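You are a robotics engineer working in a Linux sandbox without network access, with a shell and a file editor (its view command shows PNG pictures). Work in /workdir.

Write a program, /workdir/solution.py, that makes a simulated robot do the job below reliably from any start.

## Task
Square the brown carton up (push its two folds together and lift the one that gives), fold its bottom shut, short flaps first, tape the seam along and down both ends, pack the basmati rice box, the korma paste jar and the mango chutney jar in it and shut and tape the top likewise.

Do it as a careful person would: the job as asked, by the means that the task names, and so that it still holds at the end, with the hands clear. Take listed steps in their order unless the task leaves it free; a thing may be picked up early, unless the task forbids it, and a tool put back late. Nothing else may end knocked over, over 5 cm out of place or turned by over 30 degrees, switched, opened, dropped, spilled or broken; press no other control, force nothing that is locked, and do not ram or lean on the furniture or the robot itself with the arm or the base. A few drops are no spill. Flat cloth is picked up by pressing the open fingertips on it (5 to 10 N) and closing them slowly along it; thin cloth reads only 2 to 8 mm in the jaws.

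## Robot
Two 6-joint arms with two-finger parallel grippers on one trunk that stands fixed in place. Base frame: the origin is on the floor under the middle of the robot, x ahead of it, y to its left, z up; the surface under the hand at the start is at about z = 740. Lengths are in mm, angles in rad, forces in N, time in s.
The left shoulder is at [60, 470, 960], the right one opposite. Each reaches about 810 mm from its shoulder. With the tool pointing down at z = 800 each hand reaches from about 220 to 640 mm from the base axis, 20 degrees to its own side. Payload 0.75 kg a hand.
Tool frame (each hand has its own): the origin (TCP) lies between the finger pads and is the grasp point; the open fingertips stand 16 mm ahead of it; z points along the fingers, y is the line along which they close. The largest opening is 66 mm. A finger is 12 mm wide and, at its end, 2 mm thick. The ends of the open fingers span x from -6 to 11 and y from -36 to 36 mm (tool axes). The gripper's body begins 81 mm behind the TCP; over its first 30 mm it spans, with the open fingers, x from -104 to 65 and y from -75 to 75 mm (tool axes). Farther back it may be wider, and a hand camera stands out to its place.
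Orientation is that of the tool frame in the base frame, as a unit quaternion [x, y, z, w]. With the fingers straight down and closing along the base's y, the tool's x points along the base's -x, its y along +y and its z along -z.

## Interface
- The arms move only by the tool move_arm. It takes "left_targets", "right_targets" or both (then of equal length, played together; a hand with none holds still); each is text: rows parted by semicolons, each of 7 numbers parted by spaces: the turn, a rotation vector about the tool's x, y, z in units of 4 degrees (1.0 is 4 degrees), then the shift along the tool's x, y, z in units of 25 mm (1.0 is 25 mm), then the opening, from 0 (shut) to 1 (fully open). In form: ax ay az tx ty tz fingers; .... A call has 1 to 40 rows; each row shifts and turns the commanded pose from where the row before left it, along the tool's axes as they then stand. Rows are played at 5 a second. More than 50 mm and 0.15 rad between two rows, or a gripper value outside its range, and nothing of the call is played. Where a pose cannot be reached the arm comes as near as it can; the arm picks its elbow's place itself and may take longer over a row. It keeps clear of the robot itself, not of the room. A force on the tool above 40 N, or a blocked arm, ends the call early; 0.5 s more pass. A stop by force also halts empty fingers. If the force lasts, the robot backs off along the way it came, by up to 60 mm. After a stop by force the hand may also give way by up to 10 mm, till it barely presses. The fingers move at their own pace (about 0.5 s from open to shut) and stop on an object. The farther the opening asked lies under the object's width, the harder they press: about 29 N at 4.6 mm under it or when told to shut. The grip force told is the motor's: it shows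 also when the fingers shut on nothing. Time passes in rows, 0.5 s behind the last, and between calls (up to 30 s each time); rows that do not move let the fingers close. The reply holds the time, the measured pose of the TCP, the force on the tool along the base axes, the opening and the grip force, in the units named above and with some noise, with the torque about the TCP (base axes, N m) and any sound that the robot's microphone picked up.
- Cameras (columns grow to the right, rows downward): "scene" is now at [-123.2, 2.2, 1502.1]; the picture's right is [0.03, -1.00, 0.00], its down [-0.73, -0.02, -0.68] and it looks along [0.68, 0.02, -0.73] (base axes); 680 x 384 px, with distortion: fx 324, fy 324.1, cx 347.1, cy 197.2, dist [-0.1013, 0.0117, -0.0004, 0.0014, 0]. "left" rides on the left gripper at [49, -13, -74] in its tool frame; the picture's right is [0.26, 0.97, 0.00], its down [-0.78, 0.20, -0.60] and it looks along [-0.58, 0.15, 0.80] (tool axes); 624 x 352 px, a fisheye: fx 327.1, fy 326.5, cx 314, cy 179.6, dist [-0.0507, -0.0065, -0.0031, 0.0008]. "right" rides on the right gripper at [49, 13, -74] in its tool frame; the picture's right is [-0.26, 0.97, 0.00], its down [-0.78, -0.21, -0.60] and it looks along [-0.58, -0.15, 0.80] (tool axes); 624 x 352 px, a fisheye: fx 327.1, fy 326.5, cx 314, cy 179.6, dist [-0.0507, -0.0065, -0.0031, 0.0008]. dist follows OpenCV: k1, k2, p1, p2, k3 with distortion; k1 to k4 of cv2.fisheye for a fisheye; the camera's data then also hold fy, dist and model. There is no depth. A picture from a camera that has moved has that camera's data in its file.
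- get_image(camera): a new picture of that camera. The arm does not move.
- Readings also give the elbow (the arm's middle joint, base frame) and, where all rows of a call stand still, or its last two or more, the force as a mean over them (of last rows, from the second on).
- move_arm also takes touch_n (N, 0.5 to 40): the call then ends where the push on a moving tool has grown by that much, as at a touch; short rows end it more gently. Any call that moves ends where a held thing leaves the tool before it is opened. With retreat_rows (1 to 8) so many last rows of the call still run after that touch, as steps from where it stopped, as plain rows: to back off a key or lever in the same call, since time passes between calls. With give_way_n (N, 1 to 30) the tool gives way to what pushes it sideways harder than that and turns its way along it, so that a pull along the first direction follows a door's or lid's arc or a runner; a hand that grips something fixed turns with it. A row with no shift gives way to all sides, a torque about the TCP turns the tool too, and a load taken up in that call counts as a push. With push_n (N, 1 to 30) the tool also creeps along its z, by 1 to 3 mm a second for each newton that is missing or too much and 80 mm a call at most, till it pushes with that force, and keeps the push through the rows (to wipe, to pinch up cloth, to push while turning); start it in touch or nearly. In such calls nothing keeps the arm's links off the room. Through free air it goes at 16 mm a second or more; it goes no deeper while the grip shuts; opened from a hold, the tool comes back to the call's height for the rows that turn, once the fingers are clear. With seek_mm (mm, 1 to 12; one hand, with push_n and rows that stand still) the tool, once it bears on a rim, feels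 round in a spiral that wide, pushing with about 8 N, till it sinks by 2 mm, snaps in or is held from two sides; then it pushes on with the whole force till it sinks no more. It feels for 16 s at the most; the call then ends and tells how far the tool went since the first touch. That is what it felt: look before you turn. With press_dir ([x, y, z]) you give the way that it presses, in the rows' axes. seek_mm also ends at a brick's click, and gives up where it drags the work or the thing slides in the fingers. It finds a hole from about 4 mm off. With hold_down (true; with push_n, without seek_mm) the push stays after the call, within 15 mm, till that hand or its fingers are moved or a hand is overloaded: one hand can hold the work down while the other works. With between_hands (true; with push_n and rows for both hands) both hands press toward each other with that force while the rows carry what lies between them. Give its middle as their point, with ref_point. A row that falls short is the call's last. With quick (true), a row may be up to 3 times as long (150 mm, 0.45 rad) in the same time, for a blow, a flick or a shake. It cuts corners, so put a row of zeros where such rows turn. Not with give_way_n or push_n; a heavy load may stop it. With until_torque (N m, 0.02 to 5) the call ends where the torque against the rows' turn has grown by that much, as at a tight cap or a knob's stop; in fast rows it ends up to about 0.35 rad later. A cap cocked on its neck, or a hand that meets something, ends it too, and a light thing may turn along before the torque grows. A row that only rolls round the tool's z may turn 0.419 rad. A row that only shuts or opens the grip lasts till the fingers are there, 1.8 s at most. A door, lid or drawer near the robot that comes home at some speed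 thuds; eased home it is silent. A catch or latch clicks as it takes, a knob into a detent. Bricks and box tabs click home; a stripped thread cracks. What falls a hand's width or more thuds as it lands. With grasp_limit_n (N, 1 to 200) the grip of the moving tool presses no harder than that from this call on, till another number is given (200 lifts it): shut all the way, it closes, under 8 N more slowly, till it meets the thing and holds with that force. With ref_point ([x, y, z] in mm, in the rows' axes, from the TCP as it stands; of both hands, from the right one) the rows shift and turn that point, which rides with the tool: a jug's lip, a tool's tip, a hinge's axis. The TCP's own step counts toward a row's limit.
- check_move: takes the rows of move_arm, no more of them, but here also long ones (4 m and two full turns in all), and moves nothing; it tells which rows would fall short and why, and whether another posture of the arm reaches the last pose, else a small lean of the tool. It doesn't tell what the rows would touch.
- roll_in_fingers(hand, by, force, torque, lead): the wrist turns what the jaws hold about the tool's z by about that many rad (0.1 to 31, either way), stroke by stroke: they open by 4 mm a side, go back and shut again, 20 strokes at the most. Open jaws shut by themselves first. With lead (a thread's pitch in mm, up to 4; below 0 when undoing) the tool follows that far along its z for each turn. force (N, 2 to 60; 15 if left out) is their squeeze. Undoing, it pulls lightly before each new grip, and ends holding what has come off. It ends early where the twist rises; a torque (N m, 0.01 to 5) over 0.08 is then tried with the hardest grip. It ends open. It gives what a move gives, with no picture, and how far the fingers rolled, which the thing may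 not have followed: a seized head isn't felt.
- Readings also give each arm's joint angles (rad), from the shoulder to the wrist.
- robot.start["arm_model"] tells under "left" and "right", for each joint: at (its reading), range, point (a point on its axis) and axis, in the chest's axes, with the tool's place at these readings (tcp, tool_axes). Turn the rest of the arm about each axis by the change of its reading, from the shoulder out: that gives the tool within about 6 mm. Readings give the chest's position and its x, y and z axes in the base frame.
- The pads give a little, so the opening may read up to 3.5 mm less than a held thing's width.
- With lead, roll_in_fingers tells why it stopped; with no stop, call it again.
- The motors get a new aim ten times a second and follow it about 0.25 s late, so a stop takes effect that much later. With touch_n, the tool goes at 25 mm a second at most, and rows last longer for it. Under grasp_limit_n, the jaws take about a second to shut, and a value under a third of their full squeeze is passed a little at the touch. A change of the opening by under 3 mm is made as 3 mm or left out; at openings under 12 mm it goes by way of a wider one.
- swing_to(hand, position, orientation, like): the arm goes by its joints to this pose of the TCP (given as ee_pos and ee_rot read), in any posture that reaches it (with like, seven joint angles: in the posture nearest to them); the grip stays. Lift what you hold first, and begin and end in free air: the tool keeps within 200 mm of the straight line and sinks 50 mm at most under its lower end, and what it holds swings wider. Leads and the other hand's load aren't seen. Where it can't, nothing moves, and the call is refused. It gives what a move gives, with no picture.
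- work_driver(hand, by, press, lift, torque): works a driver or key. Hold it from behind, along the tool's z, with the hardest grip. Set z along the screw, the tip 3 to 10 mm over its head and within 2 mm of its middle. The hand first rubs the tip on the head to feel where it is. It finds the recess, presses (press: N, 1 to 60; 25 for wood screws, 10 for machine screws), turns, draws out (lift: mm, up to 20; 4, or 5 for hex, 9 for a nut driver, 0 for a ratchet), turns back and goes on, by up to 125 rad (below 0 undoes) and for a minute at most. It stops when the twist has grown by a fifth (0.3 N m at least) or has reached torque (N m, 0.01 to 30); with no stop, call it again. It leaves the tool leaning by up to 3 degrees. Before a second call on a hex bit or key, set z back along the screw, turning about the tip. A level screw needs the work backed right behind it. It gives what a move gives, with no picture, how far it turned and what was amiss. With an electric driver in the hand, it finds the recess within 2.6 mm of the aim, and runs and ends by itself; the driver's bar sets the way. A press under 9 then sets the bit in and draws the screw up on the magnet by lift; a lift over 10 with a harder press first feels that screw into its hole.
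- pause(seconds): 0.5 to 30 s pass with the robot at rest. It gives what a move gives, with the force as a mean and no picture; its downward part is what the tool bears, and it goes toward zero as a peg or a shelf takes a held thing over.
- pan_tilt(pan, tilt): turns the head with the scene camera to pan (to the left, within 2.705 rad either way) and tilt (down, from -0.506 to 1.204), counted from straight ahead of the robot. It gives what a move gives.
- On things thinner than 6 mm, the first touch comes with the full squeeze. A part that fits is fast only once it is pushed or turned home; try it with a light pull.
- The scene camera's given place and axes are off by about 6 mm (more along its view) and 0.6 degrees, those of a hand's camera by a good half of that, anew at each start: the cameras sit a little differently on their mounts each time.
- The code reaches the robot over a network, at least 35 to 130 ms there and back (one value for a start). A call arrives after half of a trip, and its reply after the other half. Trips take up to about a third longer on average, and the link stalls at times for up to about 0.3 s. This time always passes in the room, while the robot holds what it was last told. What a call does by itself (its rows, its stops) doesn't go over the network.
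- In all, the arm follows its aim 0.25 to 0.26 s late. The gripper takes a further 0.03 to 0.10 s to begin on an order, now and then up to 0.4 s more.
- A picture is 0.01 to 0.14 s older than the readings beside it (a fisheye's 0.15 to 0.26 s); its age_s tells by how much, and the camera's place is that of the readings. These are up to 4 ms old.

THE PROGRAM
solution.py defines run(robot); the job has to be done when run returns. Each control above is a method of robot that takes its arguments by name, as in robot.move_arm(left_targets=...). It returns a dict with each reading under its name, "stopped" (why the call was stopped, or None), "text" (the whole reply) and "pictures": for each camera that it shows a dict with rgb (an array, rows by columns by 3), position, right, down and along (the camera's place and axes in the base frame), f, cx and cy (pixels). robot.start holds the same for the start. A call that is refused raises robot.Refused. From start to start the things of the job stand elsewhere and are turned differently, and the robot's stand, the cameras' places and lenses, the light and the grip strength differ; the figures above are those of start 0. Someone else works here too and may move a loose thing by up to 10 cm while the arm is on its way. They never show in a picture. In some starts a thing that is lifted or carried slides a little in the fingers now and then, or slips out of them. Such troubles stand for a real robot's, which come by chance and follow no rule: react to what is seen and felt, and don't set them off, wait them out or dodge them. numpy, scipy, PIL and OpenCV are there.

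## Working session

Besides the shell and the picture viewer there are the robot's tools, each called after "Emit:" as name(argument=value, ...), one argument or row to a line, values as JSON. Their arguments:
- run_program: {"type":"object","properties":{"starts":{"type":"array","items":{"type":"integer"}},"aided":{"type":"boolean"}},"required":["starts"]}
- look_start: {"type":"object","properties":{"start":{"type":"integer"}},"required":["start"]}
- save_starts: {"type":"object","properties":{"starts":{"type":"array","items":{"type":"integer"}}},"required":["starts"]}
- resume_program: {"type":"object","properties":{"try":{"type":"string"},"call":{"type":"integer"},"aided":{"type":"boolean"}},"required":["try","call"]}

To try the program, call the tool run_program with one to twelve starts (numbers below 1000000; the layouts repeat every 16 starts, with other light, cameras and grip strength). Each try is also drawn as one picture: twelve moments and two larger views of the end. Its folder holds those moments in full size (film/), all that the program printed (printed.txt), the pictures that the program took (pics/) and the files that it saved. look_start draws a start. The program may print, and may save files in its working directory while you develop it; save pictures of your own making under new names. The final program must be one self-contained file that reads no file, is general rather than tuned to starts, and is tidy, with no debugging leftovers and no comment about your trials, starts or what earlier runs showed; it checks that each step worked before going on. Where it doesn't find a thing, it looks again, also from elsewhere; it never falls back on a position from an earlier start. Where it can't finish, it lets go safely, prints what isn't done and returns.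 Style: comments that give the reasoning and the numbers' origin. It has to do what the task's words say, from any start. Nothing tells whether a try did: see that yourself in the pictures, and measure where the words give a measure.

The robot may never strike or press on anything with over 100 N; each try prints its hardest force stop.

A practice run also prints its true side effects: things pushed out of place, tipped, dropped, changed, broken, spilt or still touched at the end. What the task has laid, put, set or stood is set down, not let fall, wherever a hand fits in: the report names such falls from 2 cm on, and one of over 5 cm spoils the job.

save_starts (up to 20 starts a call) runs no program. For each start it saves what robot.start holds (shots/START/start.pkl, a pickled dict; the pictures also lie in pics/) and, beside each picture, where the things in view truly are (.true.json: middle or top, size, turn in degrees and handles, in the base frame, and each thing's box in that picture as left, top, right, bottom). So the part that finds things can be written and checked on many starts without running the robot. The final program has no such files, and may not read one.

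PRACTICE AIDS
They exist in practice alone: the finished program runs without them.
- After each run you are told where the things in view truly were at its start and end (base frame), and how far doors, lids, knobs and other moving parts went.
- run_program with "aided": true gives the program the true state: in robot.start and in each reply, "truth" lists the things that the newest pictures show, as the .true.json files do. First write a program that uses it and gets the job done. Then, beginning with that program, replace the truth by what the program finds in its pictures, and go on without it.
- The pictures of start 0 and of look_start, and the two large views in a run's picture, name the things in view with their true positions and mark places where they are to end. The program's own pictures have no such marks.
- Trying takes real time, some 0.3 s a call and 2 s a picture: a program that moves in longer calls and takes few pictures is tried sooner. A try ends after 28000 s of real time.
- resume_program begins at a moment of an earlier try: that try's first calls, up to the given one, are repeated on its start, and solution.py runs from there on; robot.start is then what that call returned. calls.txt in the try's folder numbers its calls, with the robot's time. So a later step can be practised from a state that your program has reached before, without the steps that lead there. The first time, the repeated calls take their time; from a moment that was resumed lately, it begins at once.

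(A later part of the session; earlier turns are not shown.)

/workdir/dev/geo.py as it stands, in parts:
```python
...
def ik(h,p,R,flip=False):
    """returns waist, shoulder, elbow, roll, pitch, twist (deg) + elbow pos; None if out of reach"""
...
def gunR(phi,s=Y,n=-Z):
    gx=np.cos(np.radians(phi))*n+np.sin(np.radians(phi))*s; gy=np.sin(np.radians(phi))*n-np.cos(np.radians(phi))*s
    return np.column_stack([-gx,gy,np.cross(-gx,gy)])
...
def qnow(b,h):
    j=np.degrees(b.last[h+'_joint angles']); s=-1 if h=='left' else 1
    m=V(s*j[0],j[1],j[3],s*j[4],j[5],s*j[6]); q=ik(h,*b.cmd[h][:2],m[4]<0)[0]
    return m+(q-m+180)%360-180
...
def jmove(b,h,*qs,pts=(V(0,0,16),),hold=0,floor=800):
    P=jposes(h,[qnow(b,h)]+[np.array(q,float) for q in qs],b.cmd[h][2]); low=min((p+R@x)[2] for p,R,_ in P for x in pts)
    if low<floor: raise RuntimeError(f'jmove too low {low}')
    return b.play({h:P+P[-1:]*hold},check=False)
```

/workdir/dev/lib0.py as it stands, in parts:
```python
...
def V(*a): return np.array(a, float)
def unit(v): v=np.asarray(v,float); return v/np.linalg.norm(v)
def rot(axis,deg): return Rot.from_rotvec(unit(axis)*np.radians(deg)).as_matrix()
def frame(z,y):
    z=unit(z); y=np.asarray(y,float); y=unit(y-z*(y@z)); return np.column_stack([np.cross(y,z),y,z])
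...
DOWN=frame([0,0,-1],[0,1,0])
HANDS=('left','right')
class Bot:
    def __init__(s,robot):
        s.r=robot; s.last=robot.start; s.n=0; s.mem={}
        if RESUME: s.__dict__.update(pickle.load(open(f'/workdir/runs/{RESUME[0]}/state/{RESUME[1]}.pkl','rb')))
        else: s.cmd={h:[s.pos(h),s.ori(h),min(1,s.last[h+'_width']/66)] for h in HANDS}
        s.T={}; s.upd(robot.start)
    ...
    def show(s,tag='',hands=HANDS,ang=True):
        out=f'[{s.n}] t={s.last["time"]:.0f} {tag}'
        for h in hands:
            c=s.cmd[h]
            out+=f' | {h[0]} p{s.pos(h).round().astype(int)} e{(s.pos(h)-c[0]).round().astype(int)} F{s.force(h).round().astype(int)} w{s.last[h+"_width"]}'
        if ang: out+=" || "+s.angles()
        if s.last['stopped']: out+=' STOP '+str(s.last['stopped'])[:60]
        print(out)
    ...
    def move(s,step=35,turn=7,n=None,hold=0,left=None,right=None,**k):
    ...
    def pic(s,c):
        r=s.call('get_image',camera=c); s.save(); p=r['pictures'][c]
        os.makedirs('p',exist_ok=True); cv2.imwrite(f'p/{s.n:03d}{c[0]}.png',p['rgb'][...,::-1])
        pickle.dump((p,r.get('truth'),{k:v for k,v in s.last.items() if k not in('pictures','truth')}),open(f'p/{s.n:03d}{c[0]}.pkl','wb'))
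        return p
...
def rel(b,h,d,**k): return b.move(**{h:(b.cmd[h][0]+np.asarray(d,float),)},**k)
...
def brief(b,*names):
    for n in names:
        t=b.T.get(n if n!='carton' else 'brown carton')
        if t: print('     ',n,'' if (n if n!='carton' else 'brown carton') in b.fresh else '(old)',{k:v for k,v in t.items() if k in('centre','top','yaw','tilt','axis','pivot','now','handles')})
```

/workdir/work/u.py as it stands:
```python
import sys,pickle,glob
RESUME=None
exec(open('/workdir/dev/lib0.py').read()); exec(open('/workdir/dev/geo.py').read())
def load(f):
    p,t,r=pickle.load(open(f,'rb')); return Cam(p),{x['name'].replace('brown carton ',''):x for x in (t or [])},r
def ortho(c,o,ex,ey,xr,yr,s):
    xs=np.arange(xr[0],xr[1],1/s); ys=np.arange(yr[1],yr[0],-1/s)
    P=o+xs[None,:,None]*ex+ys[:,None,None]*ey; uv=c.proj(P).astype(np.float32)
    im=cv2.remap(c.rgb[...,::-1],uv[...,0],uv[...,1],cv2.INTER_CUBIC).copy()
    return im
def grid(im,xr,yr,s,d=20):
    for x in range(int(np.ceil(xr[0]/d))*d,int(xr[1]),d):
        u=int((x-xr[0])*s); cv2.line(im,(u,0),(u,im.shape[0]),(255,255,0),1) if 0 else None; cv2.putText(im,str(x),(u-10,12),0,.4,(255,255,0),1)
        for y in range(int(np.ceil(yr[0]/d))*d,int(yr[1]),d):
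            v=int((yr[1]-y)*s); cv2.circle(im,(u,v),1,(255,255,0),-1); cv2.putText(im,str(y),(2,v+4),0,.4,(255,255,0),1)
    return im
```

```bash
cd /workdir; ./last 3 0.9
```

```text
runs/023_start10/
      red tape gun  {'centre': [505.0, -14.0, 932.0], 'yaw': -49.0, 'tilt': 87, 'handles': [[484.0, -10.0, 1025.0]]}
[40] t=62  | l p[329 260 964] e[-1  0  4] F[ 1 -1 -6] w65.9 | r p[497 -21 987] e[ 2 -1  2] F[2 1 1] w21.6 || lw=2
[43] t=66 down | l p[329 260 964] e[-1  0  4] F[2 0 0] w65.9 | r p[499 -21 959] e[ 4 -1  8] F[1 1 3] w21.6 || lw=2
[44] t=69 drawn | l p[329 260 964] e[-1  0  4] F[2 1 1] w65.9 | r p[441 -20 958] e[6 0 7] F[10  6  1] w21.6 || lw=2
      red tape gun  {'centre': [445.0, -13.0, 904.0], 'yaw': -63.0, 'tilt': 88, 'handles': [[427.0, -10.0, 997.0]]}
      inside  {'top': [401.0, -55.0, 818.0], 'yaw': -90.0}
[45] t=71 up | l p[329 260 964] e[-1  0  4] F[2 0 1] w65.9 | r p[436 -20 998] e[  1   0 -22] F[  1   0 -13] w21.6 || lw=2
      red tape gun  {'centre': [441.0, -15.0, 944.0], 'yaw': -90.0, 'tilt': 85, 'handles': [[424.0, -8.0, 1037.0]]}
      inside  {'top': [401.0, -55.0, 818.0], 'yaw': -90.0}
      red tape gun  {'centre': [567.0, -15.0, 871.0], 'yaw': -171.0, 'tilt': 86, 'handles': [[596.0, -8.0, 962.0]]}
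[48] t=73  | l p[329 260 964] e[-1  0  4] F[1 0 0] w65.9 | r p[584 -22 931] e[ 2 -2 -7] F[-22 -10   0] w21.6 || lw=2
Traceback (most recent call last):
  File "solution.py", line 193, in run
    try: _run(robot)
         ~~~~^^^^^^^
  File "solution.py", line 186, in run
    rel(b,'right',[0,0,-10],step=10); touch(b,'right',[0,0,-60],8); rel(b,'right',[0,0,-8],hold=3); b.show('down')
                                      ~~~~~^^^^^^^^^^^^^^^^^^^^^^^
  File "solution.py", line 90, in touch
    r=b.move(**{h:(b.cmd[h][0]+np.asarray(d,float),)},step=step,touch_n=n); return bool(r['stopped'])
  File "solution.py", line 81, in move
    return s.play(plans,**k)
           ~~~~~~^^^^^^^^^^^
  File "solution.py", line 54, in play
    if bad and check: raise RuntimeError(f'{h} path: {bad}')
                      ^^^^^^^^^^^^^^^^^^^^^^^^^^^^^^^^^^^^^^
RuntimeError: right path: row 3 joints [ 25.3  68.1  37.2  89.7  67.5 106.1]
```

View /workdir/work/m.png

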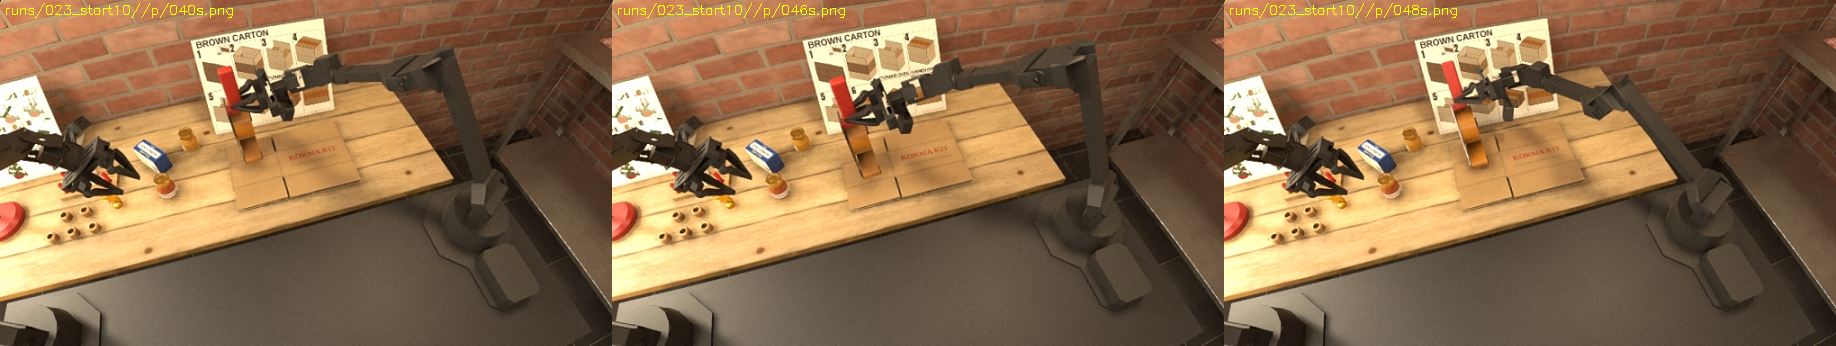

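```bash
cd /workdir; cat > dev/e.py <<'E'
def run(robot):
    b=Bot(robot); T=b.T; 
    RO=V(-185,-45,0)
    b.move(left=([400,130,850],frame([0.1,-1,-0.1],[-1,-0.1,0]),1)) if 0 else None
    for i,phi in enumerate((25,38)):
        R0=gunR(phi,-X); R=R0@rot(Y,-5)
        p=V(405,-25,800)-R0@RO
        b.move(right=(p,R),turn=5,hold=1); b.pic('scene'); brief(b,'red tape gun'); b.show()
        rel(b,'right',[0,0,-45],step=5,hold=3); b.show('down'); brief(b,'red tape gun','inside'); b.pic('scene'); b.pic('left')
        rel(b,'right',[-50,0,0],step=6,hold=1); b.show('drawn'); brief(b,'red tape gun','inside')
        rel(b,'right',[0,0,80],step=10,hold=1); b.show('up'); b.pic('scene'); brief(b,'red tape gun','inside')
E
./mk dev/e.py 023 46
```

```text
(no output)
```

Emit:
resume_program(
  try="023_start10",
  call=46,
  aided=true,
)

```text
start 10: the program ran to its end; ended at 91 s after 16 calls; force stops 0; side effects: kit gun is still touched; picture: runs/024_start10/film.png
truly, at the start (base frame, mm): brown carton middle [445.0, -55.0, 742.0], turned -90.0 degrees; basmati rice box middle [572.0, 280.0, 773.0], turned 40.0 degrees; brown carton inside top [400.0, -55.0, 818.0], turned -90.0 degrees; korma paste jar middle [610.0, 165.0, 773.0], turned 123.0 degrees; mango chutney jar middle [447.0, 241.0, 773.0], turned -113.0 degrees; brown carton left bottom flap middle [360.0, -20.0, 748.0], turned to 0.0 degrees (shut 90.0, open 0.0); brown carton front bottom flap middle [356.0, -55.0, 742.0], turned to 0.0 degrees (shut 90.0, open 0.0); lid middle [447.0, 241.0, 802.0], turned -113.0 degrees; brown carton left wall middle [445.0, -20.0, 748.0], turned to 2.0 degrees (shut 90.0, open 0.0); brown carton back bottom flap middle [356.0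, -205.0, 751.0], turned to 0.0 degrees (shut 90.0, open 0.0); brown carton back wall middle [445.0, -205.0, 751.0], turned to 178.0 degrees (shut 90.0, open 0.0); brown carton left top flap middle [530.0, -20.0, 748.0], turned to 0.0 degrees (shut 90.0, open 0.0); brown carton front top flap middle [534.0, -55.0, 742.0], turned to 0.0 degrees (shut 90.0, open 0.0); gold star middle [445.0, 395.0, 777.0], turned -90.0 degrees; brown carton back top flap middle [534.0, -205.0, 751.0], turned to 0.0 degrees (shut 90.0, open 0.0); wooden bead middle [380.0, 456.0, 752.0], turned 90.0 degrees
truly, at the end (base frame, mm): brown carton middle [446.0, -55.0, 742.0], turned -90.0 degrees; basmati rice box middle [572.0, 280.0, 773.0], turned 40.0 degrees; brown carton inside top [401.0, -55.0, 818.0], turned -90.0 degrees; korma paste jar middle [610.0, 165.0, 773.0], turned 123.0 degrees; mango chutney jar middle [447.0, 241.0, 773.0], turned -113.0 degrees; red tape gun middle [478.0, -19.0, 876.0], turned -174.0 degrees; brown carton left top flap middle [531.0, -20.0, 748.0], turned to 0.2 degrees (shut 90.0, open 0.0); brown carton left wall middle [446.0, -20.0, 748.0], turned to 2.0 degrees (shut 90.0, open 0.0); brown carton front top flap middle [534.0, -55.0, 742.0], turned to 0.0 degrees (shut 90.0, open 0.0); lid middle [447.0, 241.0, 802.0], turned -113.0 degrees; brown carton left bottom flap middle [361.0, -20.0, 748.0], turned to 0.4 degrees (shut 90.0, open 0.0); brown carton front bottom flap middle [357.0, -55.0, 742.0], turned to 0.0 degrees (shut 90.0, open 0.0); lid middle [610.0, 165.0, 802.0], turned 123.0 degrees; brown carton back top flap middle [534.0, -205.0, 751.0], turned to 0.0 degrees (shut 90.0, open 0.0); brown carton back wall middle [445.0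, -205.0, 751.0], turned to 178.0 degrees (shut 90.0, open 0.0); gold star middle [445.0, 395.0, 777.0], turned -90.0 degrees
truly, parts that move: brown carton left bottom flap turns from 90 (shut) to 0 (open) degrees: 0 at the start, 0 to 0.5 on the way, 0.4 at the end; brown carton front bottom flap turns from 90 (shut) to 0 (open) degrees: 0 at the start, 0 to 0 on the way, 0 at the end; brown carton left wall turns from 90 (shut) to 0 (open) degrees: 2 at the start, 2 to 2 on the way, 2 at the end; brown carton back bottom flap turns from 90 (shut) to 0 (open) degrees: 0 at the start, 0 to 0 on the way, 0 at the end; brown carton back wall turns from 90 (shut) to 0 (open) degrees: 178 at the start, 178 to 178 on the way, 178 at the end; brown carton left top flap turns from 90 (shut) to 0 (open) degrees: 0 at the start, 0 to 0.3 on the way, 0.2 at the end; brown carton front top flap turns from 90 (shut) to 0 (open) degrees: 0 at the start, 0 to 0 on the way, 0 at the end; brown carton back top flap turns from 90 (shut) to 0 (open) degrees: 0 at the start, 0 to 0 on the way, 0 at the end
```

```bash
cd /workdir; ./last 3 0.9; cat > work/crop.py <<'E'
import sys,cv2,glob,os,numpy as np
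# crop.py cam x0 y0 w h scale cols [run]
cam=sys.argv[1]; x0,y0,w,h=map(int,sys.argv[2:6]); s=float(sys.argv[6]); cols=int(sys.argv[7])
d=glob.glob('/workdir/runs/'+sys.argv[8]+'*')[0] if len(sys.argv)>8 else max(glob.glob('/workdir/runs/*'),key=os.path.getmtime)
ims=[]
for f in sorted(glob.glob(d+f'/p/*{cam}.png')):
    im=cv2.resize(cv2.imread(f)[y0:y0+h,x0:x0+w],None,fx=s,fy=s,interpolation=cv2.INTER_CUBIC); cv2.putText(im,os.path.basename(f)[:-4],(3,14),0,.5,(0,255,255),1); ims.append(im)
while len(ims)%cols: ims.append(ims[0]*0)
cv2.imwrite('/workdir/work/m.png',np.vstack([np.hstack(ims[i:i+cols]) for i in range(0,len(ims),cols)]))
E
python3 work/crop.py s 210 80 200 170 2.5 3
```

```text
runs/024_start10/
      red tape gun  {'centre': [510.0, -18.0, 886.0], 'yaw': -174.0, 'tilt': 88, 'handles': [[530.0, -14.0, 979.0]]}
[48] t=73  | l p[329 260 964] e[-1  0  4] F[2 0 1] w65.9 | r p[524 -26 945] e[ 0 -1 -4] F[-15  -6   0] w21.6 || lw=2
[49] t=76 down | l p[329 260 964] e[-1  0  4] F[2 0 0] w65.9 | r p[526 -25 913] e[ 2  0 10] F[-11  -5   8] w22.3 || lw=2
      red tape gun  {'centre': [503.0, -18.0, 856.0], 'yaw': -175.0, 'tilt': 88, 'handles': [[537.0, -14.0, 945.0]]}
      inside  {'top': [401.0, -55.0, 818.0], 'yaw': -90.0}
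[52] t=79 drawn | l p[329 260 964] e[-1  0  4] F[1 1 0] w65.9 | r p[478 -26 902] e[ 4 -1 -2] F[12  6 -4] w23.0 || lw=2
      red tape gun  {'centre': [452.0, -19.0, 847.0], 'yaw': -175.0, 'tilt': 88, 'handles': [[492.0, -15.0, 933.0]]}
      inside  {'top': [401.0, -55.0, 818.0], 'yaw': -90.0}
[53] t=81 up | l p[329 260 964] e[-1  0  4] F[2 0 1] w65.9 | r p[473 -25 959] e[ -1   0 -25] F[  1   1 -12] w21.6 || lw=2
      red tape gun  {'centre': [456.0, -19.0, 901.0], 'yaw': -172.0, 'tilt': 87, 'handles': [[480.0, -14.0, 993.0]]}
      inside  {'top': [401.0, -55.0, 819.0], 'yaw': -90.0}
      red tape gun  {'centre': [530.0, -19.0, 857.0], 'yaw': -176.0, 'tilt': 88, 'handles': [[570.0, -15.0, 943.0]]}
[56] t=82  | l p[329 260 964] e[-1  0  4] F[1 1 0] w65.9 | r p[554 -27 915] e[ 0 -2 -3] F[-17  -7   0] w21.6 || lw=2
[57] t=86 down | l p[329 260 964] e[-1  0  4] F[2 0 0] w65.9 | r p[558 -23 893] e[ 4  2 20] F[-11  -5  12] w22.0 || lw=2
      red tape gun  {'centre': [529.0, -15.0, 837.0], 'yaw': -176.0, 'tilt': 88, 'handles': [[576.0, -11.0, 920.0]]}
      inside  {'top': [401.0, -55.0, 818.0], 'yaw': -90.0}
[60] t=88 drawn | l p[329 260 964] e[-1  0  4] F[2 0 0] w65.9 | r p[516 -25 892] e[11  0 19] F[13  6  7] w22.0 || lw=2
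      red tape gun  {'centre': [485.0, -18.0, 837.0], 'yaw': -177.0, 'tilt': 88, 'handles': [[532.0, -14.0, 920.0]]}
      inside  {'top': [401.0, -55.0, 818.0], 'yaw': -90.0}
[61] t=91 up | l p[329 260 964] e[-1  0  4] F[2 0 0] w65.9 | r p[505 -25 933] e[  0   0 -20] F[ 15   8 -12] w21.6 || lw=2
      red tape gun  {'centre': [478.0, -18.0, 876.0], 'yaw': -174.0, 'tilt': 87, 'handles': [[520.0, -12.0, 961.0]]}
      inside  {'top': [401.0, -55.0, 818.0], 'yaw': -90.0}
```

View /workdir/work/m.png

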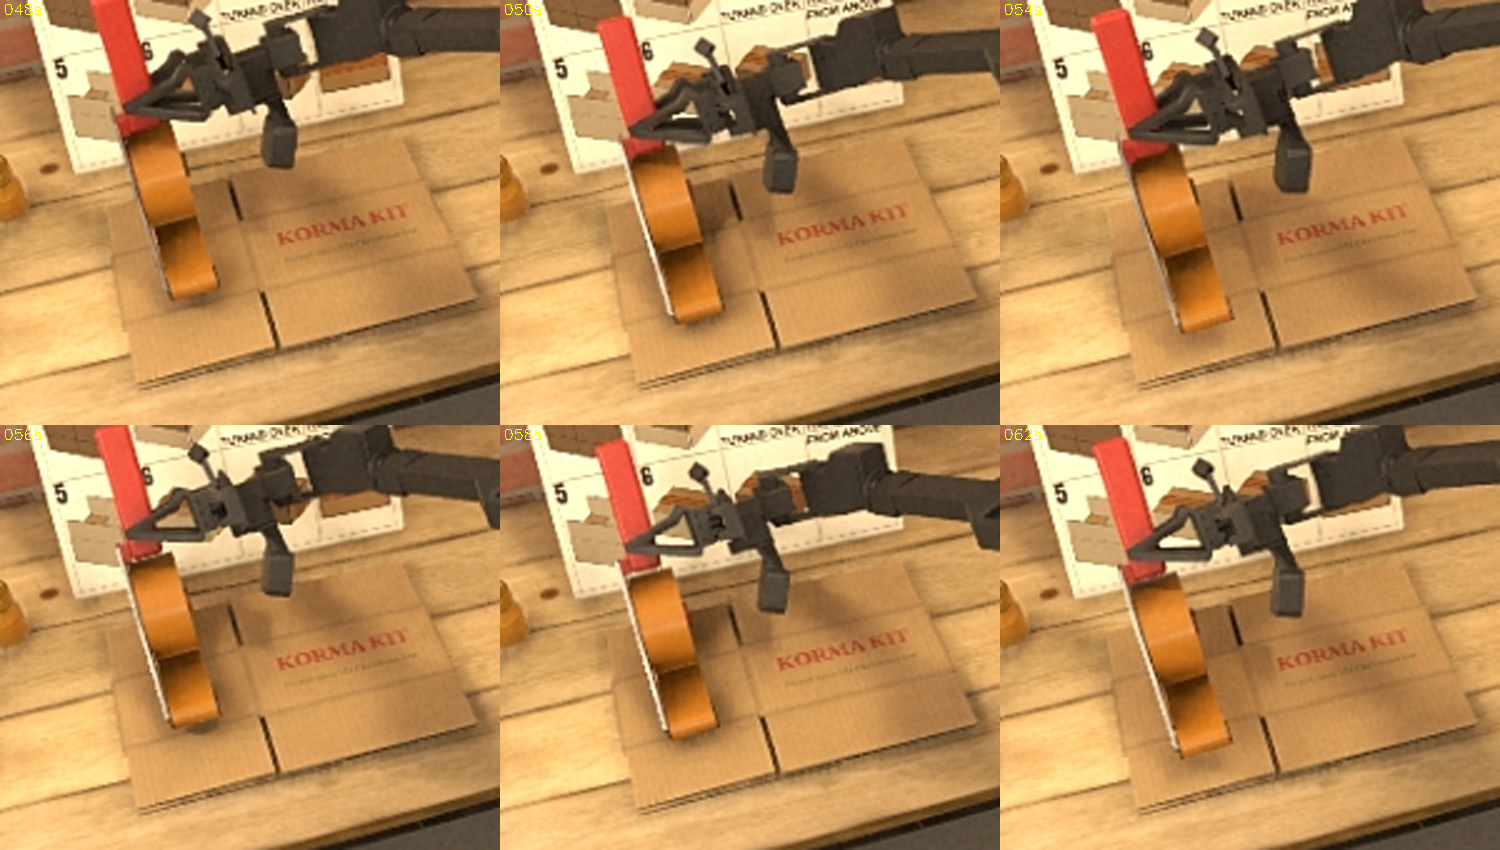

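```bash
cd /workdir; python3 - <<'E'
exec(open('/workdir/work/u.py').read())
G=V(338,-190,826)
for g in (30,40,45,60,90):
  for psi in (0,10):
    a=np.cos(np.radians(g))*X-np.sin(np.radians(g))*Z; n=np.cross(Y,a); R=frame(np.cos(np.radians(psi))*a+np.sin(np.radians(psi))*Y,n)
    print(g,psi,ik('right',G,R)[0],ik('right',G,R@rot(Z,180))[0][5].round(),R[:,0])
E
cat > dev/e.py <<'E'
def run(robot):
    b=Bot(robot); T=b.T; b.pic('scene')
    Rz=rot(Z,T['inside']['yaw']+90); u=Rz@Y; w=Rz@X
    f=T['back bottom flap']; piv=np.array(f['pivot']); G=piv-58*w-0*u
    b.move(left=(b.cmd['left'][0]+30*u+50*Z,)); b.move(left=([400,200,1000],DOWN,1))
    def ori(g):
        a=np.cos(np.radians(g))*w-np.sin(np.radians(g))*Z; n=np.cross(u,a)
        return frame(a,n)
    R=ori(40); print(R,ik('right',G,R),ik('right',G,R@rot(Z,180)))
    b.move(right=([380,-300,980],))
    b.move(right=(G-45*w+80*Z,R,1),turn=6); b.show()
    b.move(right=(G-45*w+8*Z,),hold=2); b.show(); b.pic('right')
    b.move(right=(G+3*Z,),step=10,hold=2); b.show(); b.pic('right')
    b.move(right=(None,None,0),hold=4); b.show(); b.pic('scene'); brief(b,'inside','back bottom flap')
    G=b.cmd['right'][0]
    for p,dz,dx in ((50,70,10),(65,140,30),(90,210,70)):
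        b.move(right=(G+dz*Z+dx*w,ori(p)),step=15,turn=4,hold=1); b.show(f'p{p}',['right']); b.pic('scene'); brief(b,'inside','back bottom flap')
E
./mk dev/e.py 012 30
```

```text
30 0 [ 69.4  26.  131.7 -96.5  54.7  64.2] -116.0 [ 0. -1. -0.]
30 10 [  66.3   23.9  138.3 -114.7   51.5   77.1] -103.0 [ 0.2 -1.  -0.1]
40 0 [ 65.9  21.1 130.5 -87.5  44.4  51.7] -128.0 [ 0. -1. -0.]
40 10 [  62.6   18.5  137.  -108.2   38.4   67.7] -112.0 [ 0.1 -1.  -0.1]
45 0 [ 64.   19.3 129.4 -80.8  40.1  43.4] -137.0 [ 0. -1. -0.]
45 10 [  60.5   16.5  135.8 -102.4   32.2   60.6] -119.0 [ 0.1 -1.  -0.1]
60 0 [ 57.5  16.3 124.4 -51.   32.9   9.8] -170.0 [ 0. -1. -0.]
60 10 [ 53.8  13.2 130.6 -62.1  19.5  17.6] -162.0 [ 0.1 -1.  -0.2]
90 0 [ 45.2  21.2 108.7  -0.   50.1 -44.8] 135.0 [ 0. -1. -0.]
90 10 [ 41.4  18.2 114.6  11.4  41.2 -56.8] 123.0 [ 0.  -1.  -0.2]
```

Emit:
resume_program(
  try="012_start10",
  call=30,
  aided=true,
)

```text
start 10: the program ran to its end; ended at 58 s after 17 calls; force stops 0; side effects: kit carton back bottom is still touched; picture: runs/025_start10/film.png
truly, at the start (base frame, mm): brown carton middle [445.0, -55.0, 742.0], turned -90.0 degrees; basmati rice box middle [572.0, 280.0, 773.0], turned 40.0 degrees; brown carton inside top [400.0, -55.0, 818.0], turned -90.0 degrees; korma paste jar middle [610.0, 165.0, 773.0], turned 123.0 degrees; mango chutney jar middle [447.0, 241.0, 773.0], turned -113.0 degrees; brown carton left bottom flap middle [360.0, -20.0, 748.0], turned to 0.0 degrees (shut 90.0, open 0.0); brown carton front bottom flap middle [356.0, -55.0, 742.0], turned to 0.0 degrees (shut 90.0, open 0.0); lid middle [447.0, 241.0, 802.0], turned -113.0 degrees; brown carton left wall middle [445.0, -20.0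, 748.0], turned to 2.0 degrees (shut 90.0, open 0.0); brown carton back bottom flap middle [356.0, -205.0, 751.0], turned to 0.0 degrees (shut 90.0, open 0.0); brown carton back wall middle [445.0, -205.0, 751.0], turned to 178.0 degrees (shut 90.0, open 0.0); brown carton left top flap middle [530.0, -20.0, 748.0], turned to 0.0 degrees (shut 90.0, open 0.0); brown carton front top flap middle [534.0, -55.0, 742.0], turned to 0.0 degrees (shut 90.0, open 0.0); gold star middle [445.0, 395.0, 777.0], turned -90.0 degrees; brown carton back top flap middle [534.0, -205.0, 751.0], turned to 0.0 degrees (shut 90.0, open 0.0); wooden bead middle [380.0, 456.0, 752.0], turned 90.0 degrees
truly, at the end (base frame, mm): brown carton middle [344.0, -53.0, 903.0], turned -91.0 degrees; basmati rice box middle [572.0, 280.0, 773.0], turned 40.0 degrees; brown carton inside top [418.0, -53.0, 953.0], turned -91.0 degrees; korma paste jar middle [610.0, 165.0, 773.0], turned 123.0 degrees; mango chutney jar middle [447.0, 241.0, 773.0], turned -113.0 degrees; brown carton back bottom flap middle [407.0, -186.0, 1000.0], turned to -2.3 degrees (shut 90.0, open 0.0); brown carton right bottom flap middle [368.0, -229.0, 995.0], turned to 0.0 degrees (shut 90.0, open 0.0); brown carton back wall middle [412.0, -188.0, 912.0], turned to 153.8 degrees (shut 90.0, open 0.0); brown carton right wall middle [375.0, -231.0, 910.0], turned to 26.2 degrees (shut 90.0, open 0.0); brown carton front bottom flap middle [338.0, -50.0, 992.0], turned to 0.0 degrees (shut 90.0, open 0.0); brown carton left bottom flap middle [376.0, -7.0, 989.0], turned to 0.0 degrees (shut 90.0, open 0.0); lid middle [447.0, 241.0, 802.0], turned -113.0 degrees; brown carton back top flap middle [419.0, -191.0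, 823.0], turned to -0.7 degrees (shut 90.0, open 0.0); brown carton left wall middle [382.0, -10.0, 905.0], turned to 26.2 degrees (shut 90.0, open 0.0); brown carton right top flap middle [381.0, -233.0, 826.0], turned to 1.0 degrees (shut 90.0, open 0.0); brown carton front top flap middle [352.0, -55.0, 815.0], turned to 1.4 degrees (shut 90.0, open 0.0)
truly, parts that move: brown carton left bottom flap turns from 90 (shut) to 0 (open) degrees: 0 at the start, 0 to 0 on the way, 0 at the end; brown carton front bottom flap turns from 90 (shut) to 0 (open) degrees: 0 at the start, 0 to 0 on the way, 0 at the end; brown carton left wall turns from 90 (shut) to 0 (open) degrees: 2 at the start, 2 to 65.2 on the way, 26.2 at the end; brown carton back bottom flap turns from 90 (shut) to 0 (open) degrees: 0 at the start, -11.8 to 0 on the way, -2.3 at the end; brown carton back wall turns from 90 (shut) to 0 (open) degrees: 178 at the start, 114.8 to 178 on the way, 153.8 at the end; brown carton left top flap turns from 90 (shut) to 0 (open) degrees: 0 at the start, -1.9 to 0 on the way, -1.9 at the end; brown carton front top flap turns from 90 (shut) to 0 (open) degrees: 0 at the start, 0 to 2.4 on the way, 1.4 at the end; brown carton back top flap turns from 90 (shut) to 0 (open) degrees: 0 at the start, -0.7 to 0 on the way, -0.7 at the end
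```

```bash
cd /workdir; ./last 3 0.9
```

```text
runs/025_start10/
[[-0.1 -0.6  0.8]
 [-1.   0.  -0.1]
 [ 0.  -0.8 -0.6]] (array([ 67.9,  23.9, 124.6, -79.6,  47.7,  47.8]), array([ 126.4, -306.7, 1210. ])) (array([  67.9,   23.9,  124.6,  -79.6,   47.7, -132.2]), array([ 126.4, -306.7, 1210. ]))
[35] t=46  | l p[400 201 994] e[ 0  1 -6] F[ 2 -1 -4] w65.5 | r p[ 289 -175  905] e[-4 -6 -1] F[-2 -8  1] w65.9 || lw=32 rw=32
[36] t=48  | l p[400 201 994] e[ 0  1 -6] F[ 2 -1 -4] w65.5 | r p[ 289 -172  840] e[-4 -3  6] F[0 2 3] w65.9 || lw=32 rw=32
[38] t=50  | l p[400 201 994] e[ 0  1 -6] F[ 2 -1 -4] w65.5 | r p[ 332 -178  831] e[-7 -6  2] F[-4 -7  4] w65.9 || lw=32 rw=32
[40] t=52  | l p[400 201 994] e[ 0  1 -6] F[ 2 -1 -4] w65.5 | r p[ 333 -178  831] e[-5 -6  2] F[-3 -6  4] w4.3 || bbf=-12 btf=-1 ltf=-2 lw=2 rw=2
      inside  {'top': [426.0, -24.0, 861.0], 'yaw': -92.0}
      back bottom flap  {'centre': [361.0, -172.0, 816.0], 'handles': [[333.0, -206.0, 830.0]], 'axis': [-0.04, -1.0, 0.0], 'pivot': [395.0, -173.0, 798.0], 'now': -11.8}
[42] t=54 p50 | r p[ 343 -177  891] e[-5 -4 -8] F[ 0  0 -6] w3.2 || bbf=-11 btf=-1 ftf=2 ltf=-2 lw=2 rw=2
      inside  {'top': [443.0, -26.0, 896.0], 'yaw': -92.0}
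      back bottom flap  {'centre': [368.0, -174.0, 869.0], 'handles': [[346.0, -208.0, 890.0]], 'axis': [-0.04, -1.0, 0.0], 'pivot': [396.0, -174.0, 843.0], 'now': -11.4}
[44] t=56 p65 | r p[ 364 -177  960] e[-4 -3 -9] F[-1 -2 -5] w2.5 || bbf=-7 btf=-1 ltf=-2 lw=2 rw=2
      inside  {'top': [463.0, -31.0, 927.0], 'yaw': -91.0}
      back bottom flap  {'centre': [383.0, -179.0, 931.0], 'handles': [[368.0, -213.0, 959.0]], 'axis': [-0.03, -1.0, 0.03], 'pivot': [400.0, -180.0, 897.0], 'now': -6.9}
[46] t=58 p90 | r p[ 404 -180 1037] e[-4 -3 -2] F[-11  -9  -6] w2.5 || bbf=-2 btf=-1 ftf=1 lw=26 rtf=1 rw=26
      inside  {'top': [418.0, -53.0, 953.0], 'yaw': -91.0}
      back bottom flap  {'centre': [407.0, -186.0, 1000.0], 'handles': [[405.0, -221.0, 1031.0]], 'axis': [-0.02, -1.0, 0.03], 'pivot': [408.0, -187.0, 962.0], 'now': -2.3}
```

View /workdir/work/m.png

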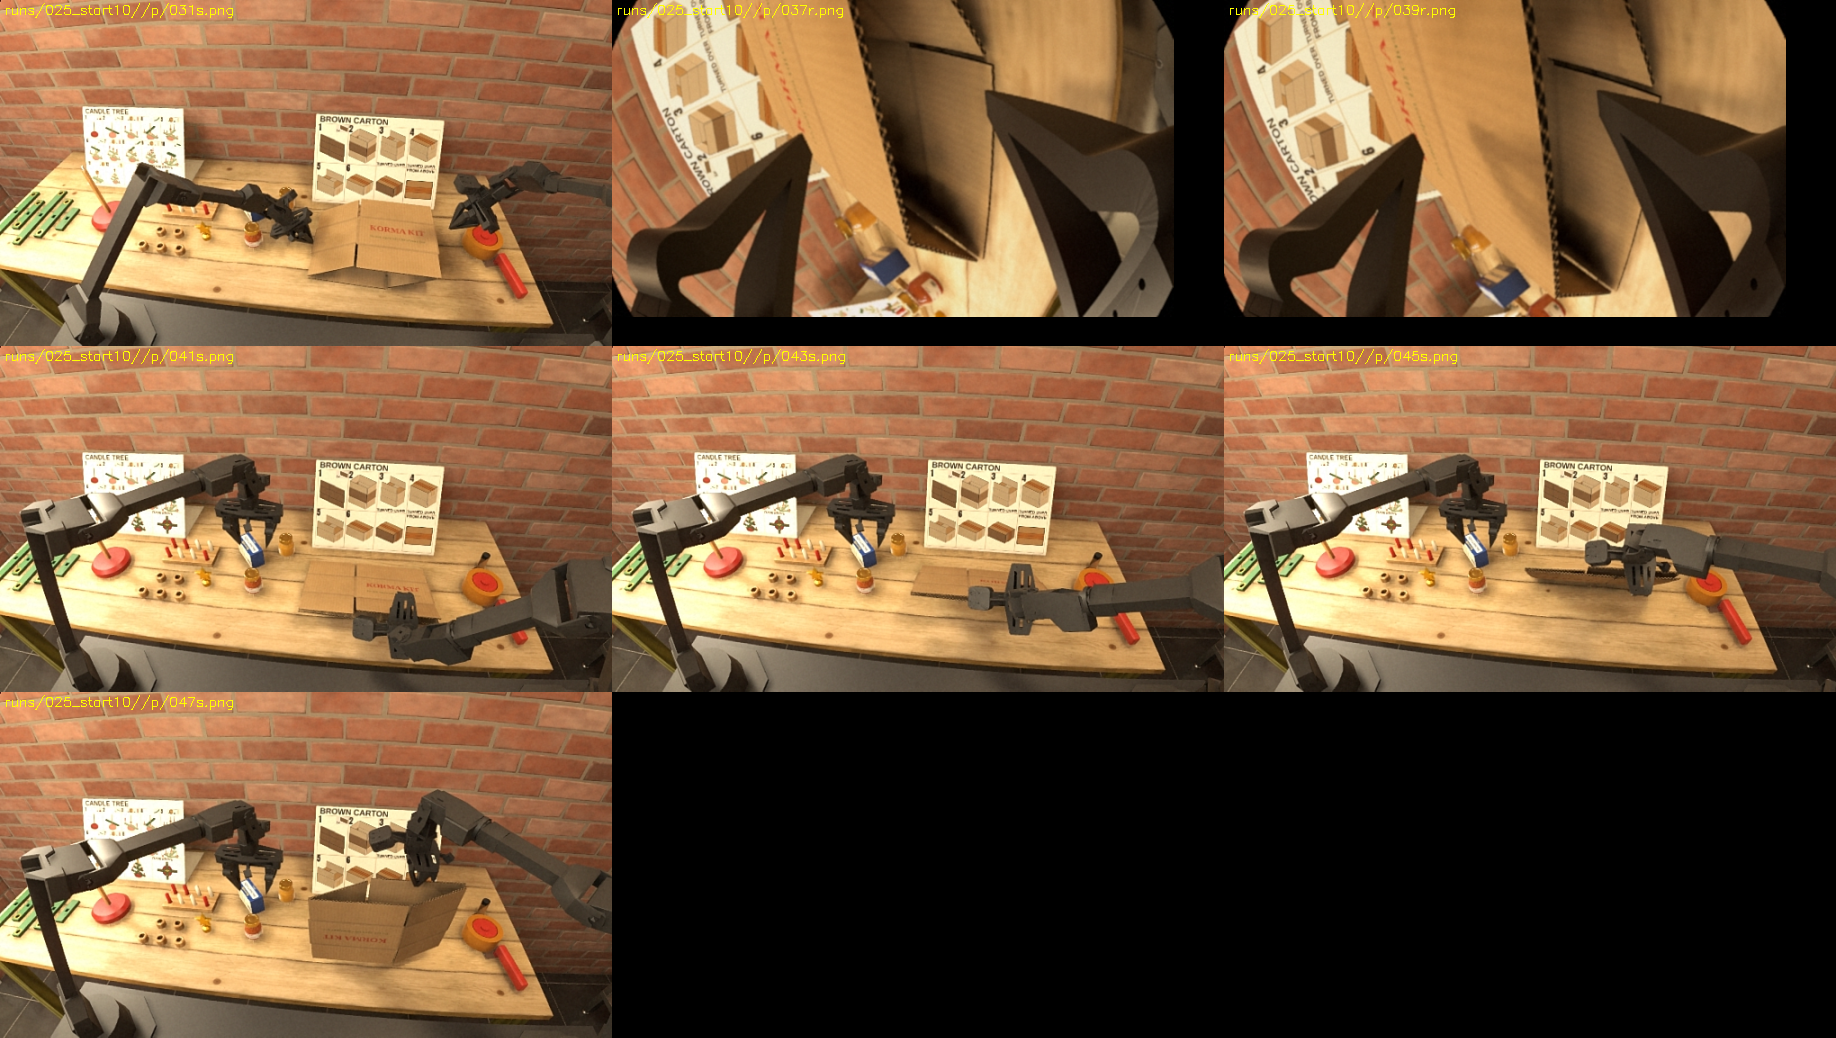

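```bash
cd /workdir; cat >> dev/geo.py <<'E'
def best(h,p,R,b):
    """R or R turned half round, whichever is nearer in twist"""
    q=qnow(b,h); return min((R,R@rot(Z,180)),key=lambda Q:abs(ik(h,p,Q)[0][5]-q[5]))
def goto(b,h,p,R,flip=False,**k):
    return jmove(b,h,ik(h,np.asarray(p,float),R,flip)[0],**k)
E
cat > dev/e.py <<'E'
def run(robot):
    b=Bot(robot); T=b.T
    rel(b,'right',[10,40,0],step=15); rel(b,'right',[0,0,-48],step=8,hold=1); b.show(); b.move(right=(None,None,.5),hold=2); rel(b,'right',[0,0,60],step=15); 
    b.move(right=([380,-330,1100],)); b.pic('scene'); b.show('standing')
    P={}
    for h in HANDS:
        f=T[h+' bottom flap']; a=unit(np.array(f['axis'])*[1,1,0]); G=np.array(f['pivot'])+62*Z; R=frame(-Z,np.cross(Z,a))
        if R[0,0]>0: R=R@rot(Z,180)
        P[h]=(G,R); print(h,G,ik(h,G+50*Z,R))
    b.move(**{h:(P[h][0]+60*Z,P[h][1],.55) for h in HANDS},hold=1); b.show(); b.pic('scene')
    b.move(**{h:(P[h][0],) for h in HANDS},step=10,hold=1); b.show()
    b.move(**{h:(None,None,0) for h in HANDS},hold=4); b.show(); b.pic('scene')
    th=T['left wall']['now']; C={h:list(b.cmd[h]) for h in HANDS}; b.mem['C']=C; b.mem['th']=th
    for a in (60,90,120,150,165,120,90):
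        b.move(**{h:(None,rot(Z,a-th)@C[h][1]) for h in HANDS},turn=4,hold=1); b.show(f'a{a}'); print('   M',b.last['left_moment'],b.last['right_moment'])
    b.pic('scene')
    b.move(**{h:(None,None,.7) for h in HANDS},hold=4); b.show(); b.move(**{h:(b.cmd[h][0]+50*Z,) for h in HANDS},step=10,hold=3);  b.pic('scene'); b.show()
E
./mk dev/e.py 025 47
```

```text
(no output)
```

Emit:
resume_program(
  try="025_start10",
  call=47,
  aided=true,
)

```text
start 10: the program ran to its end; ended at 66 s after 6 calls; force stops 0; side effects: none; picture: runs/026_start10/film.png
truly, at the start (base frame, mm): brown carton middle [445.0, -55.0, 742.0], turned -90.0 degrees; basmati rice box middle [572.0, 280.0, 773.0], turned 40.0 degrees; brown carton inside top [400.0, -55.0, 818.0], turned -90.0 degrees; korma paste jar middle [610.0, 165.0, 773.0], turned 123.0 degrees; mango chutney jar middle [447.0, 241.0, 773.0], turned -113.0 degrees; brown carton left bottom flap middle [360.0, -20.0, 748.0], turned to 0.0 degrees (shut 90.0, open 0.0); brown carton front bottom flap middle [356.0, -55.0, 742.0], turned to 0.0 degrees (shut 90.0, open 0.0); lid middle [447.0, 241.0, 802.0], turned -113.0 degrees; brown carton left wall middle [445.0, -20.0, 748.0], turned to 2.0 degrees (shut 90.0, open 0.0); brown carton back bottom flap middle [356.0, -205.0, 751.0], turned to 0.0 degrees (shut 90.0, open 0.0); brown carton back wall middle [445.0, -205.0, 751.0], turned to 178.0 degrees (shut 90.0, open 0.0); brown carton left top flap middle [530.0, -20.0, 748.0], turned to 0.0 degrees (shut 90.0, open 0.0); brown carton front top flap middle [534.0, -55.0, 742.0], turned to 0.0 degrees (shut 90.0, open 0.0); gold star middle [445.0, 395.0, 777.0], turned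 -90.0 degrees; brown carton back top flap middle [534.0, -205.0, 751.0], turned to 0.0 degrees (shut 90.0, open 0.0); wooden bead middle [380.0, 456.0, 752.0], turned 90.0 degrees
truly, at the end (base frame, mm): brown carton middle [354.0, -6.0, 866.0], turned -91.0 degrees; basmati rice box middle [572.0, 280.0, 773.0], turned 40.0 degrees; korma paste jar middle [610.0, 165.0, 773.0], turned 123.0 degrees; mango chutney jar middle [447.0, 241.0, 773.0], turned -113.0 degrees; brown carton left bottom flap middle [391.0, 36.0, 951.0], turned to 0.0 degrees (shut 90.0, open 0.0); lid middle [447.0, 241.0, 802.0], turned -113.0 degrees; brown carton right bottom flap middle [382.0, -185.0, 951.0], turned to -0.1 degrees (shut 90.0, open 0.0); brown carton left wall middle [391.0, 36.0, 866.0], turned to 25.6 degrees (shut 90.0, open 0.0); brown carton front bottom flap middle [354.0, -6.0, 955.0], turned to 0.0 degrees (shut 90.0, open 0.0); brown carton back bottom flap middle [419.0, -143.0, 955.0], turned to 1.2 degrees (shut 90.0, open 0.0); brown carton left top flap middle [392.0, 37.0, 782.0], turned to -1.4 degrees (shut 90.0, open 0.0); brown carton right wall middle [382.0, -185.0, 866.0], turned to 25.6 degrees (shut 90.0, open 0.0); lid middle [610.0, 165.0, 802.0], turned 123.0 degrees; brown carton back wall middle [419.0, -143.0, 866.0], turned to 154.4 degrees (shut 90.0, open 0.0); gold star middle [445.0, 395.0, 777.0], turned -90.0 degrees; brown carton front top flap middle [355.0, -6.0, 778.0], turned to 1.4 degrees (shut 90.0, open 0.0)
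truly, parts that move: brown carton left bottom flap turns from 90 (shut) to 0 (open) degrees: 0 at the start, 0 to 0 on the way, 0 at the end; brown carton front bottom flap turns from 90 (shut) to 0 (open) degrees: 0 at the start, 0 to 0 on the way, 0 at the end; brown carton left wall turns from 90 (shut) to 0 (open) degrees: 2 at the start, 2 to 65.2 on the way, 25.6 at the end; brown carton back bottom flap turns from 90 (shut) to 0 (open) degrees: 0 at the start, -11.8 to 1.6 on the way, 1.2 at the end; brown carton back wall turns from 90 (shut) to 0 (open) degrees: 178 at the start, 114.8 to 178 on the way, 154.4 at the end; brown carton left top flap turns from 90 (shut) to 0 (open) degrees: 0 at the start, -1.4 to 0 on the way, -1.4 at the end; brown carton front top flap turns from 90 (shut) to 0 (open) degrees: 0 at the start, 0 to 2.4 on the way, 1.4 at the end; brown carton back top flap turns from 90 (shut) to 0 (open) degrees: 0 at the start, -0.7 to 0 on the way, -0.4 at the end
```

```bash
cd /workdir; ./last 3 0.9;  python3 work/crop.py s 230 60 330 290 1.5 3
```

```text
runs/026_start10/
[49] t=61  | l p[400 201 994] e[ 0  1 -6] F[ 2 -1 -4] w65.5 | r p[ 416 -138  992] e[-2 -2  1] F[ 8  9 12] w2.5 || bbf=2 ftf=1 ltf=-1 lw=26 rtf=1 rw=26
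[53] t=66 standing | l p[400 201 994] e[ 0  1 -6] F[ 2 -2 -5] w65.5 | r p[ 379 -328 1098] e[-1  2 -2] F[10  4  5] w33.5 || bbf=1 ftf=1 ltf=-1 lw=26 rw=26
left [391.  36. 975.] None
right [ 382. -185.  975.] (array([ 41.5,  13.9,  78.4,   0. ,  87.7, 107.3]), array([ 157.5, -383.7, 1236.8]))
Traceback (most recent call last):
  File "solution.py", line 203, in run
    try: _run(robot)
         ~~~~^^^^^^^
  File "solution.py", line 191, in run
    b.move(**{h:(P[h][0]+60*Z,P[h][1],.55) for h in HANDS},hold=1); b.show(); b.pic('scene')
    ~~~~~~^^^^^^^^^^^^^^^^^^^^^^^^^^^^^^^^^^^^^^^^^^^^^^^^^^^^^^^^
  File "solution.py", line 81, in move
    return s.play(plans,**k)
           ~~~~~~^^^^^^^^^^^
  File "solution.py", line 54, in play
    if bad and check: raise RuntimeError(f'{h} path: {bad}')
                      ^^^^^^^^^^^^^^^^^^^^^^^^^^^^^^^^^^^^^^
RuntimeError: left path: row 21 too far [ 391.4   43.5 1033.4]
```

View /workdir/work/m.png

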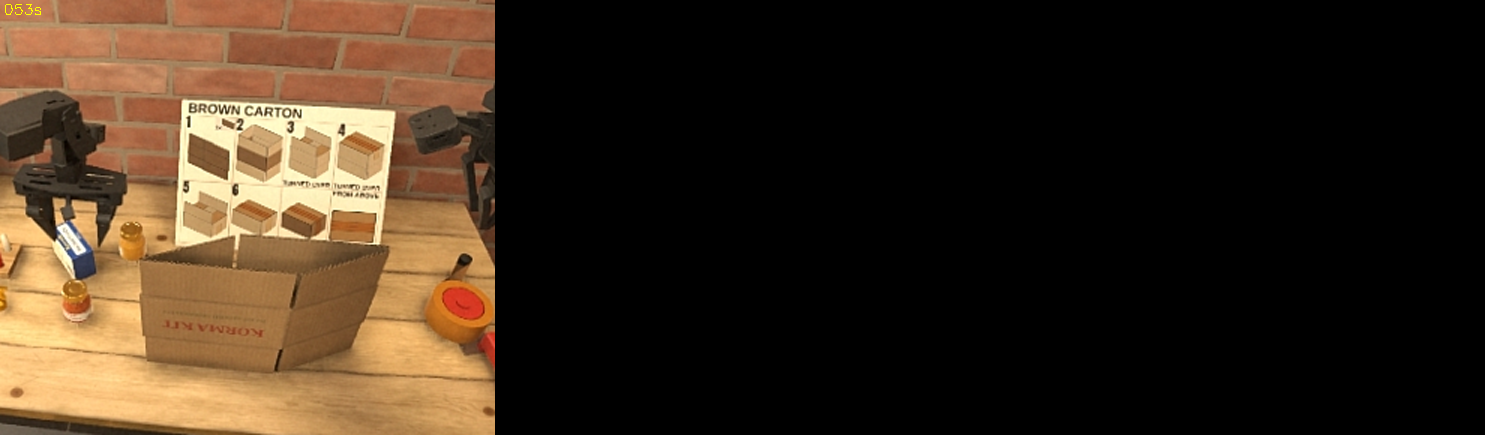

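```bash
cd /workdir; cat > dev/e.py <<'E'
def run(robot):
    b=Bot(robot); T=b.T; b.pic('scene')
    P={}
    for h in ('right','left'):
        f=T[h+' bottom flap']; a=unit(np.array(f['axis'])*[1,1,0]); G=np.array(f['pivot'])+62*Z; R=frame(-Z,np.cross(Z,a))
        if R[1,0]*(1 if h=='left' else -1)>0: R=R@rot(Z,180)
        R=R@rot(Z,180)
        print(h,G,ik(h,G+40*Z,R),ik(h,G,rot(Z,140)@R))
        goto(b,h,G+45*Z,R); b.move(**{h:(None,None,.6)},hold=1); b.show()
        b.move(**{h:(G,)},step=10,hold=1); b.move(**{h:(None,None,0)},hold=4); b.show()
        if h=='right': rel(b,h,[-40,55,0],step=10,hold=1)
        b.pic('scene')
    th=T['left wall']['now']; C={h:list(b.cmd[h]) for h in HANDS}; b.mem['C']=C; b.mem['th']=th
    for a in (60,90,120,150,165,120,90):
        b.move(**{h:(None,rot(Z,a-th)@C[h][1]) for h in HANDS},turn=4,hold=1); b.show(f'a{a}'); print('   M',b.last['left_moment'],b.last['right_moment'])
    b.pic('scene')
    b.move(**{h:(None,None,.7) for h in HANDS},hold=4); b.show(); b.move(**{h:(b.cmd[h][0]+45*Z,) for h in HANDS},step=10,hold=3);  b.pic('scene'); b.show()
E
./mk dev/e.py 026 53
```

```text
(no output)
```

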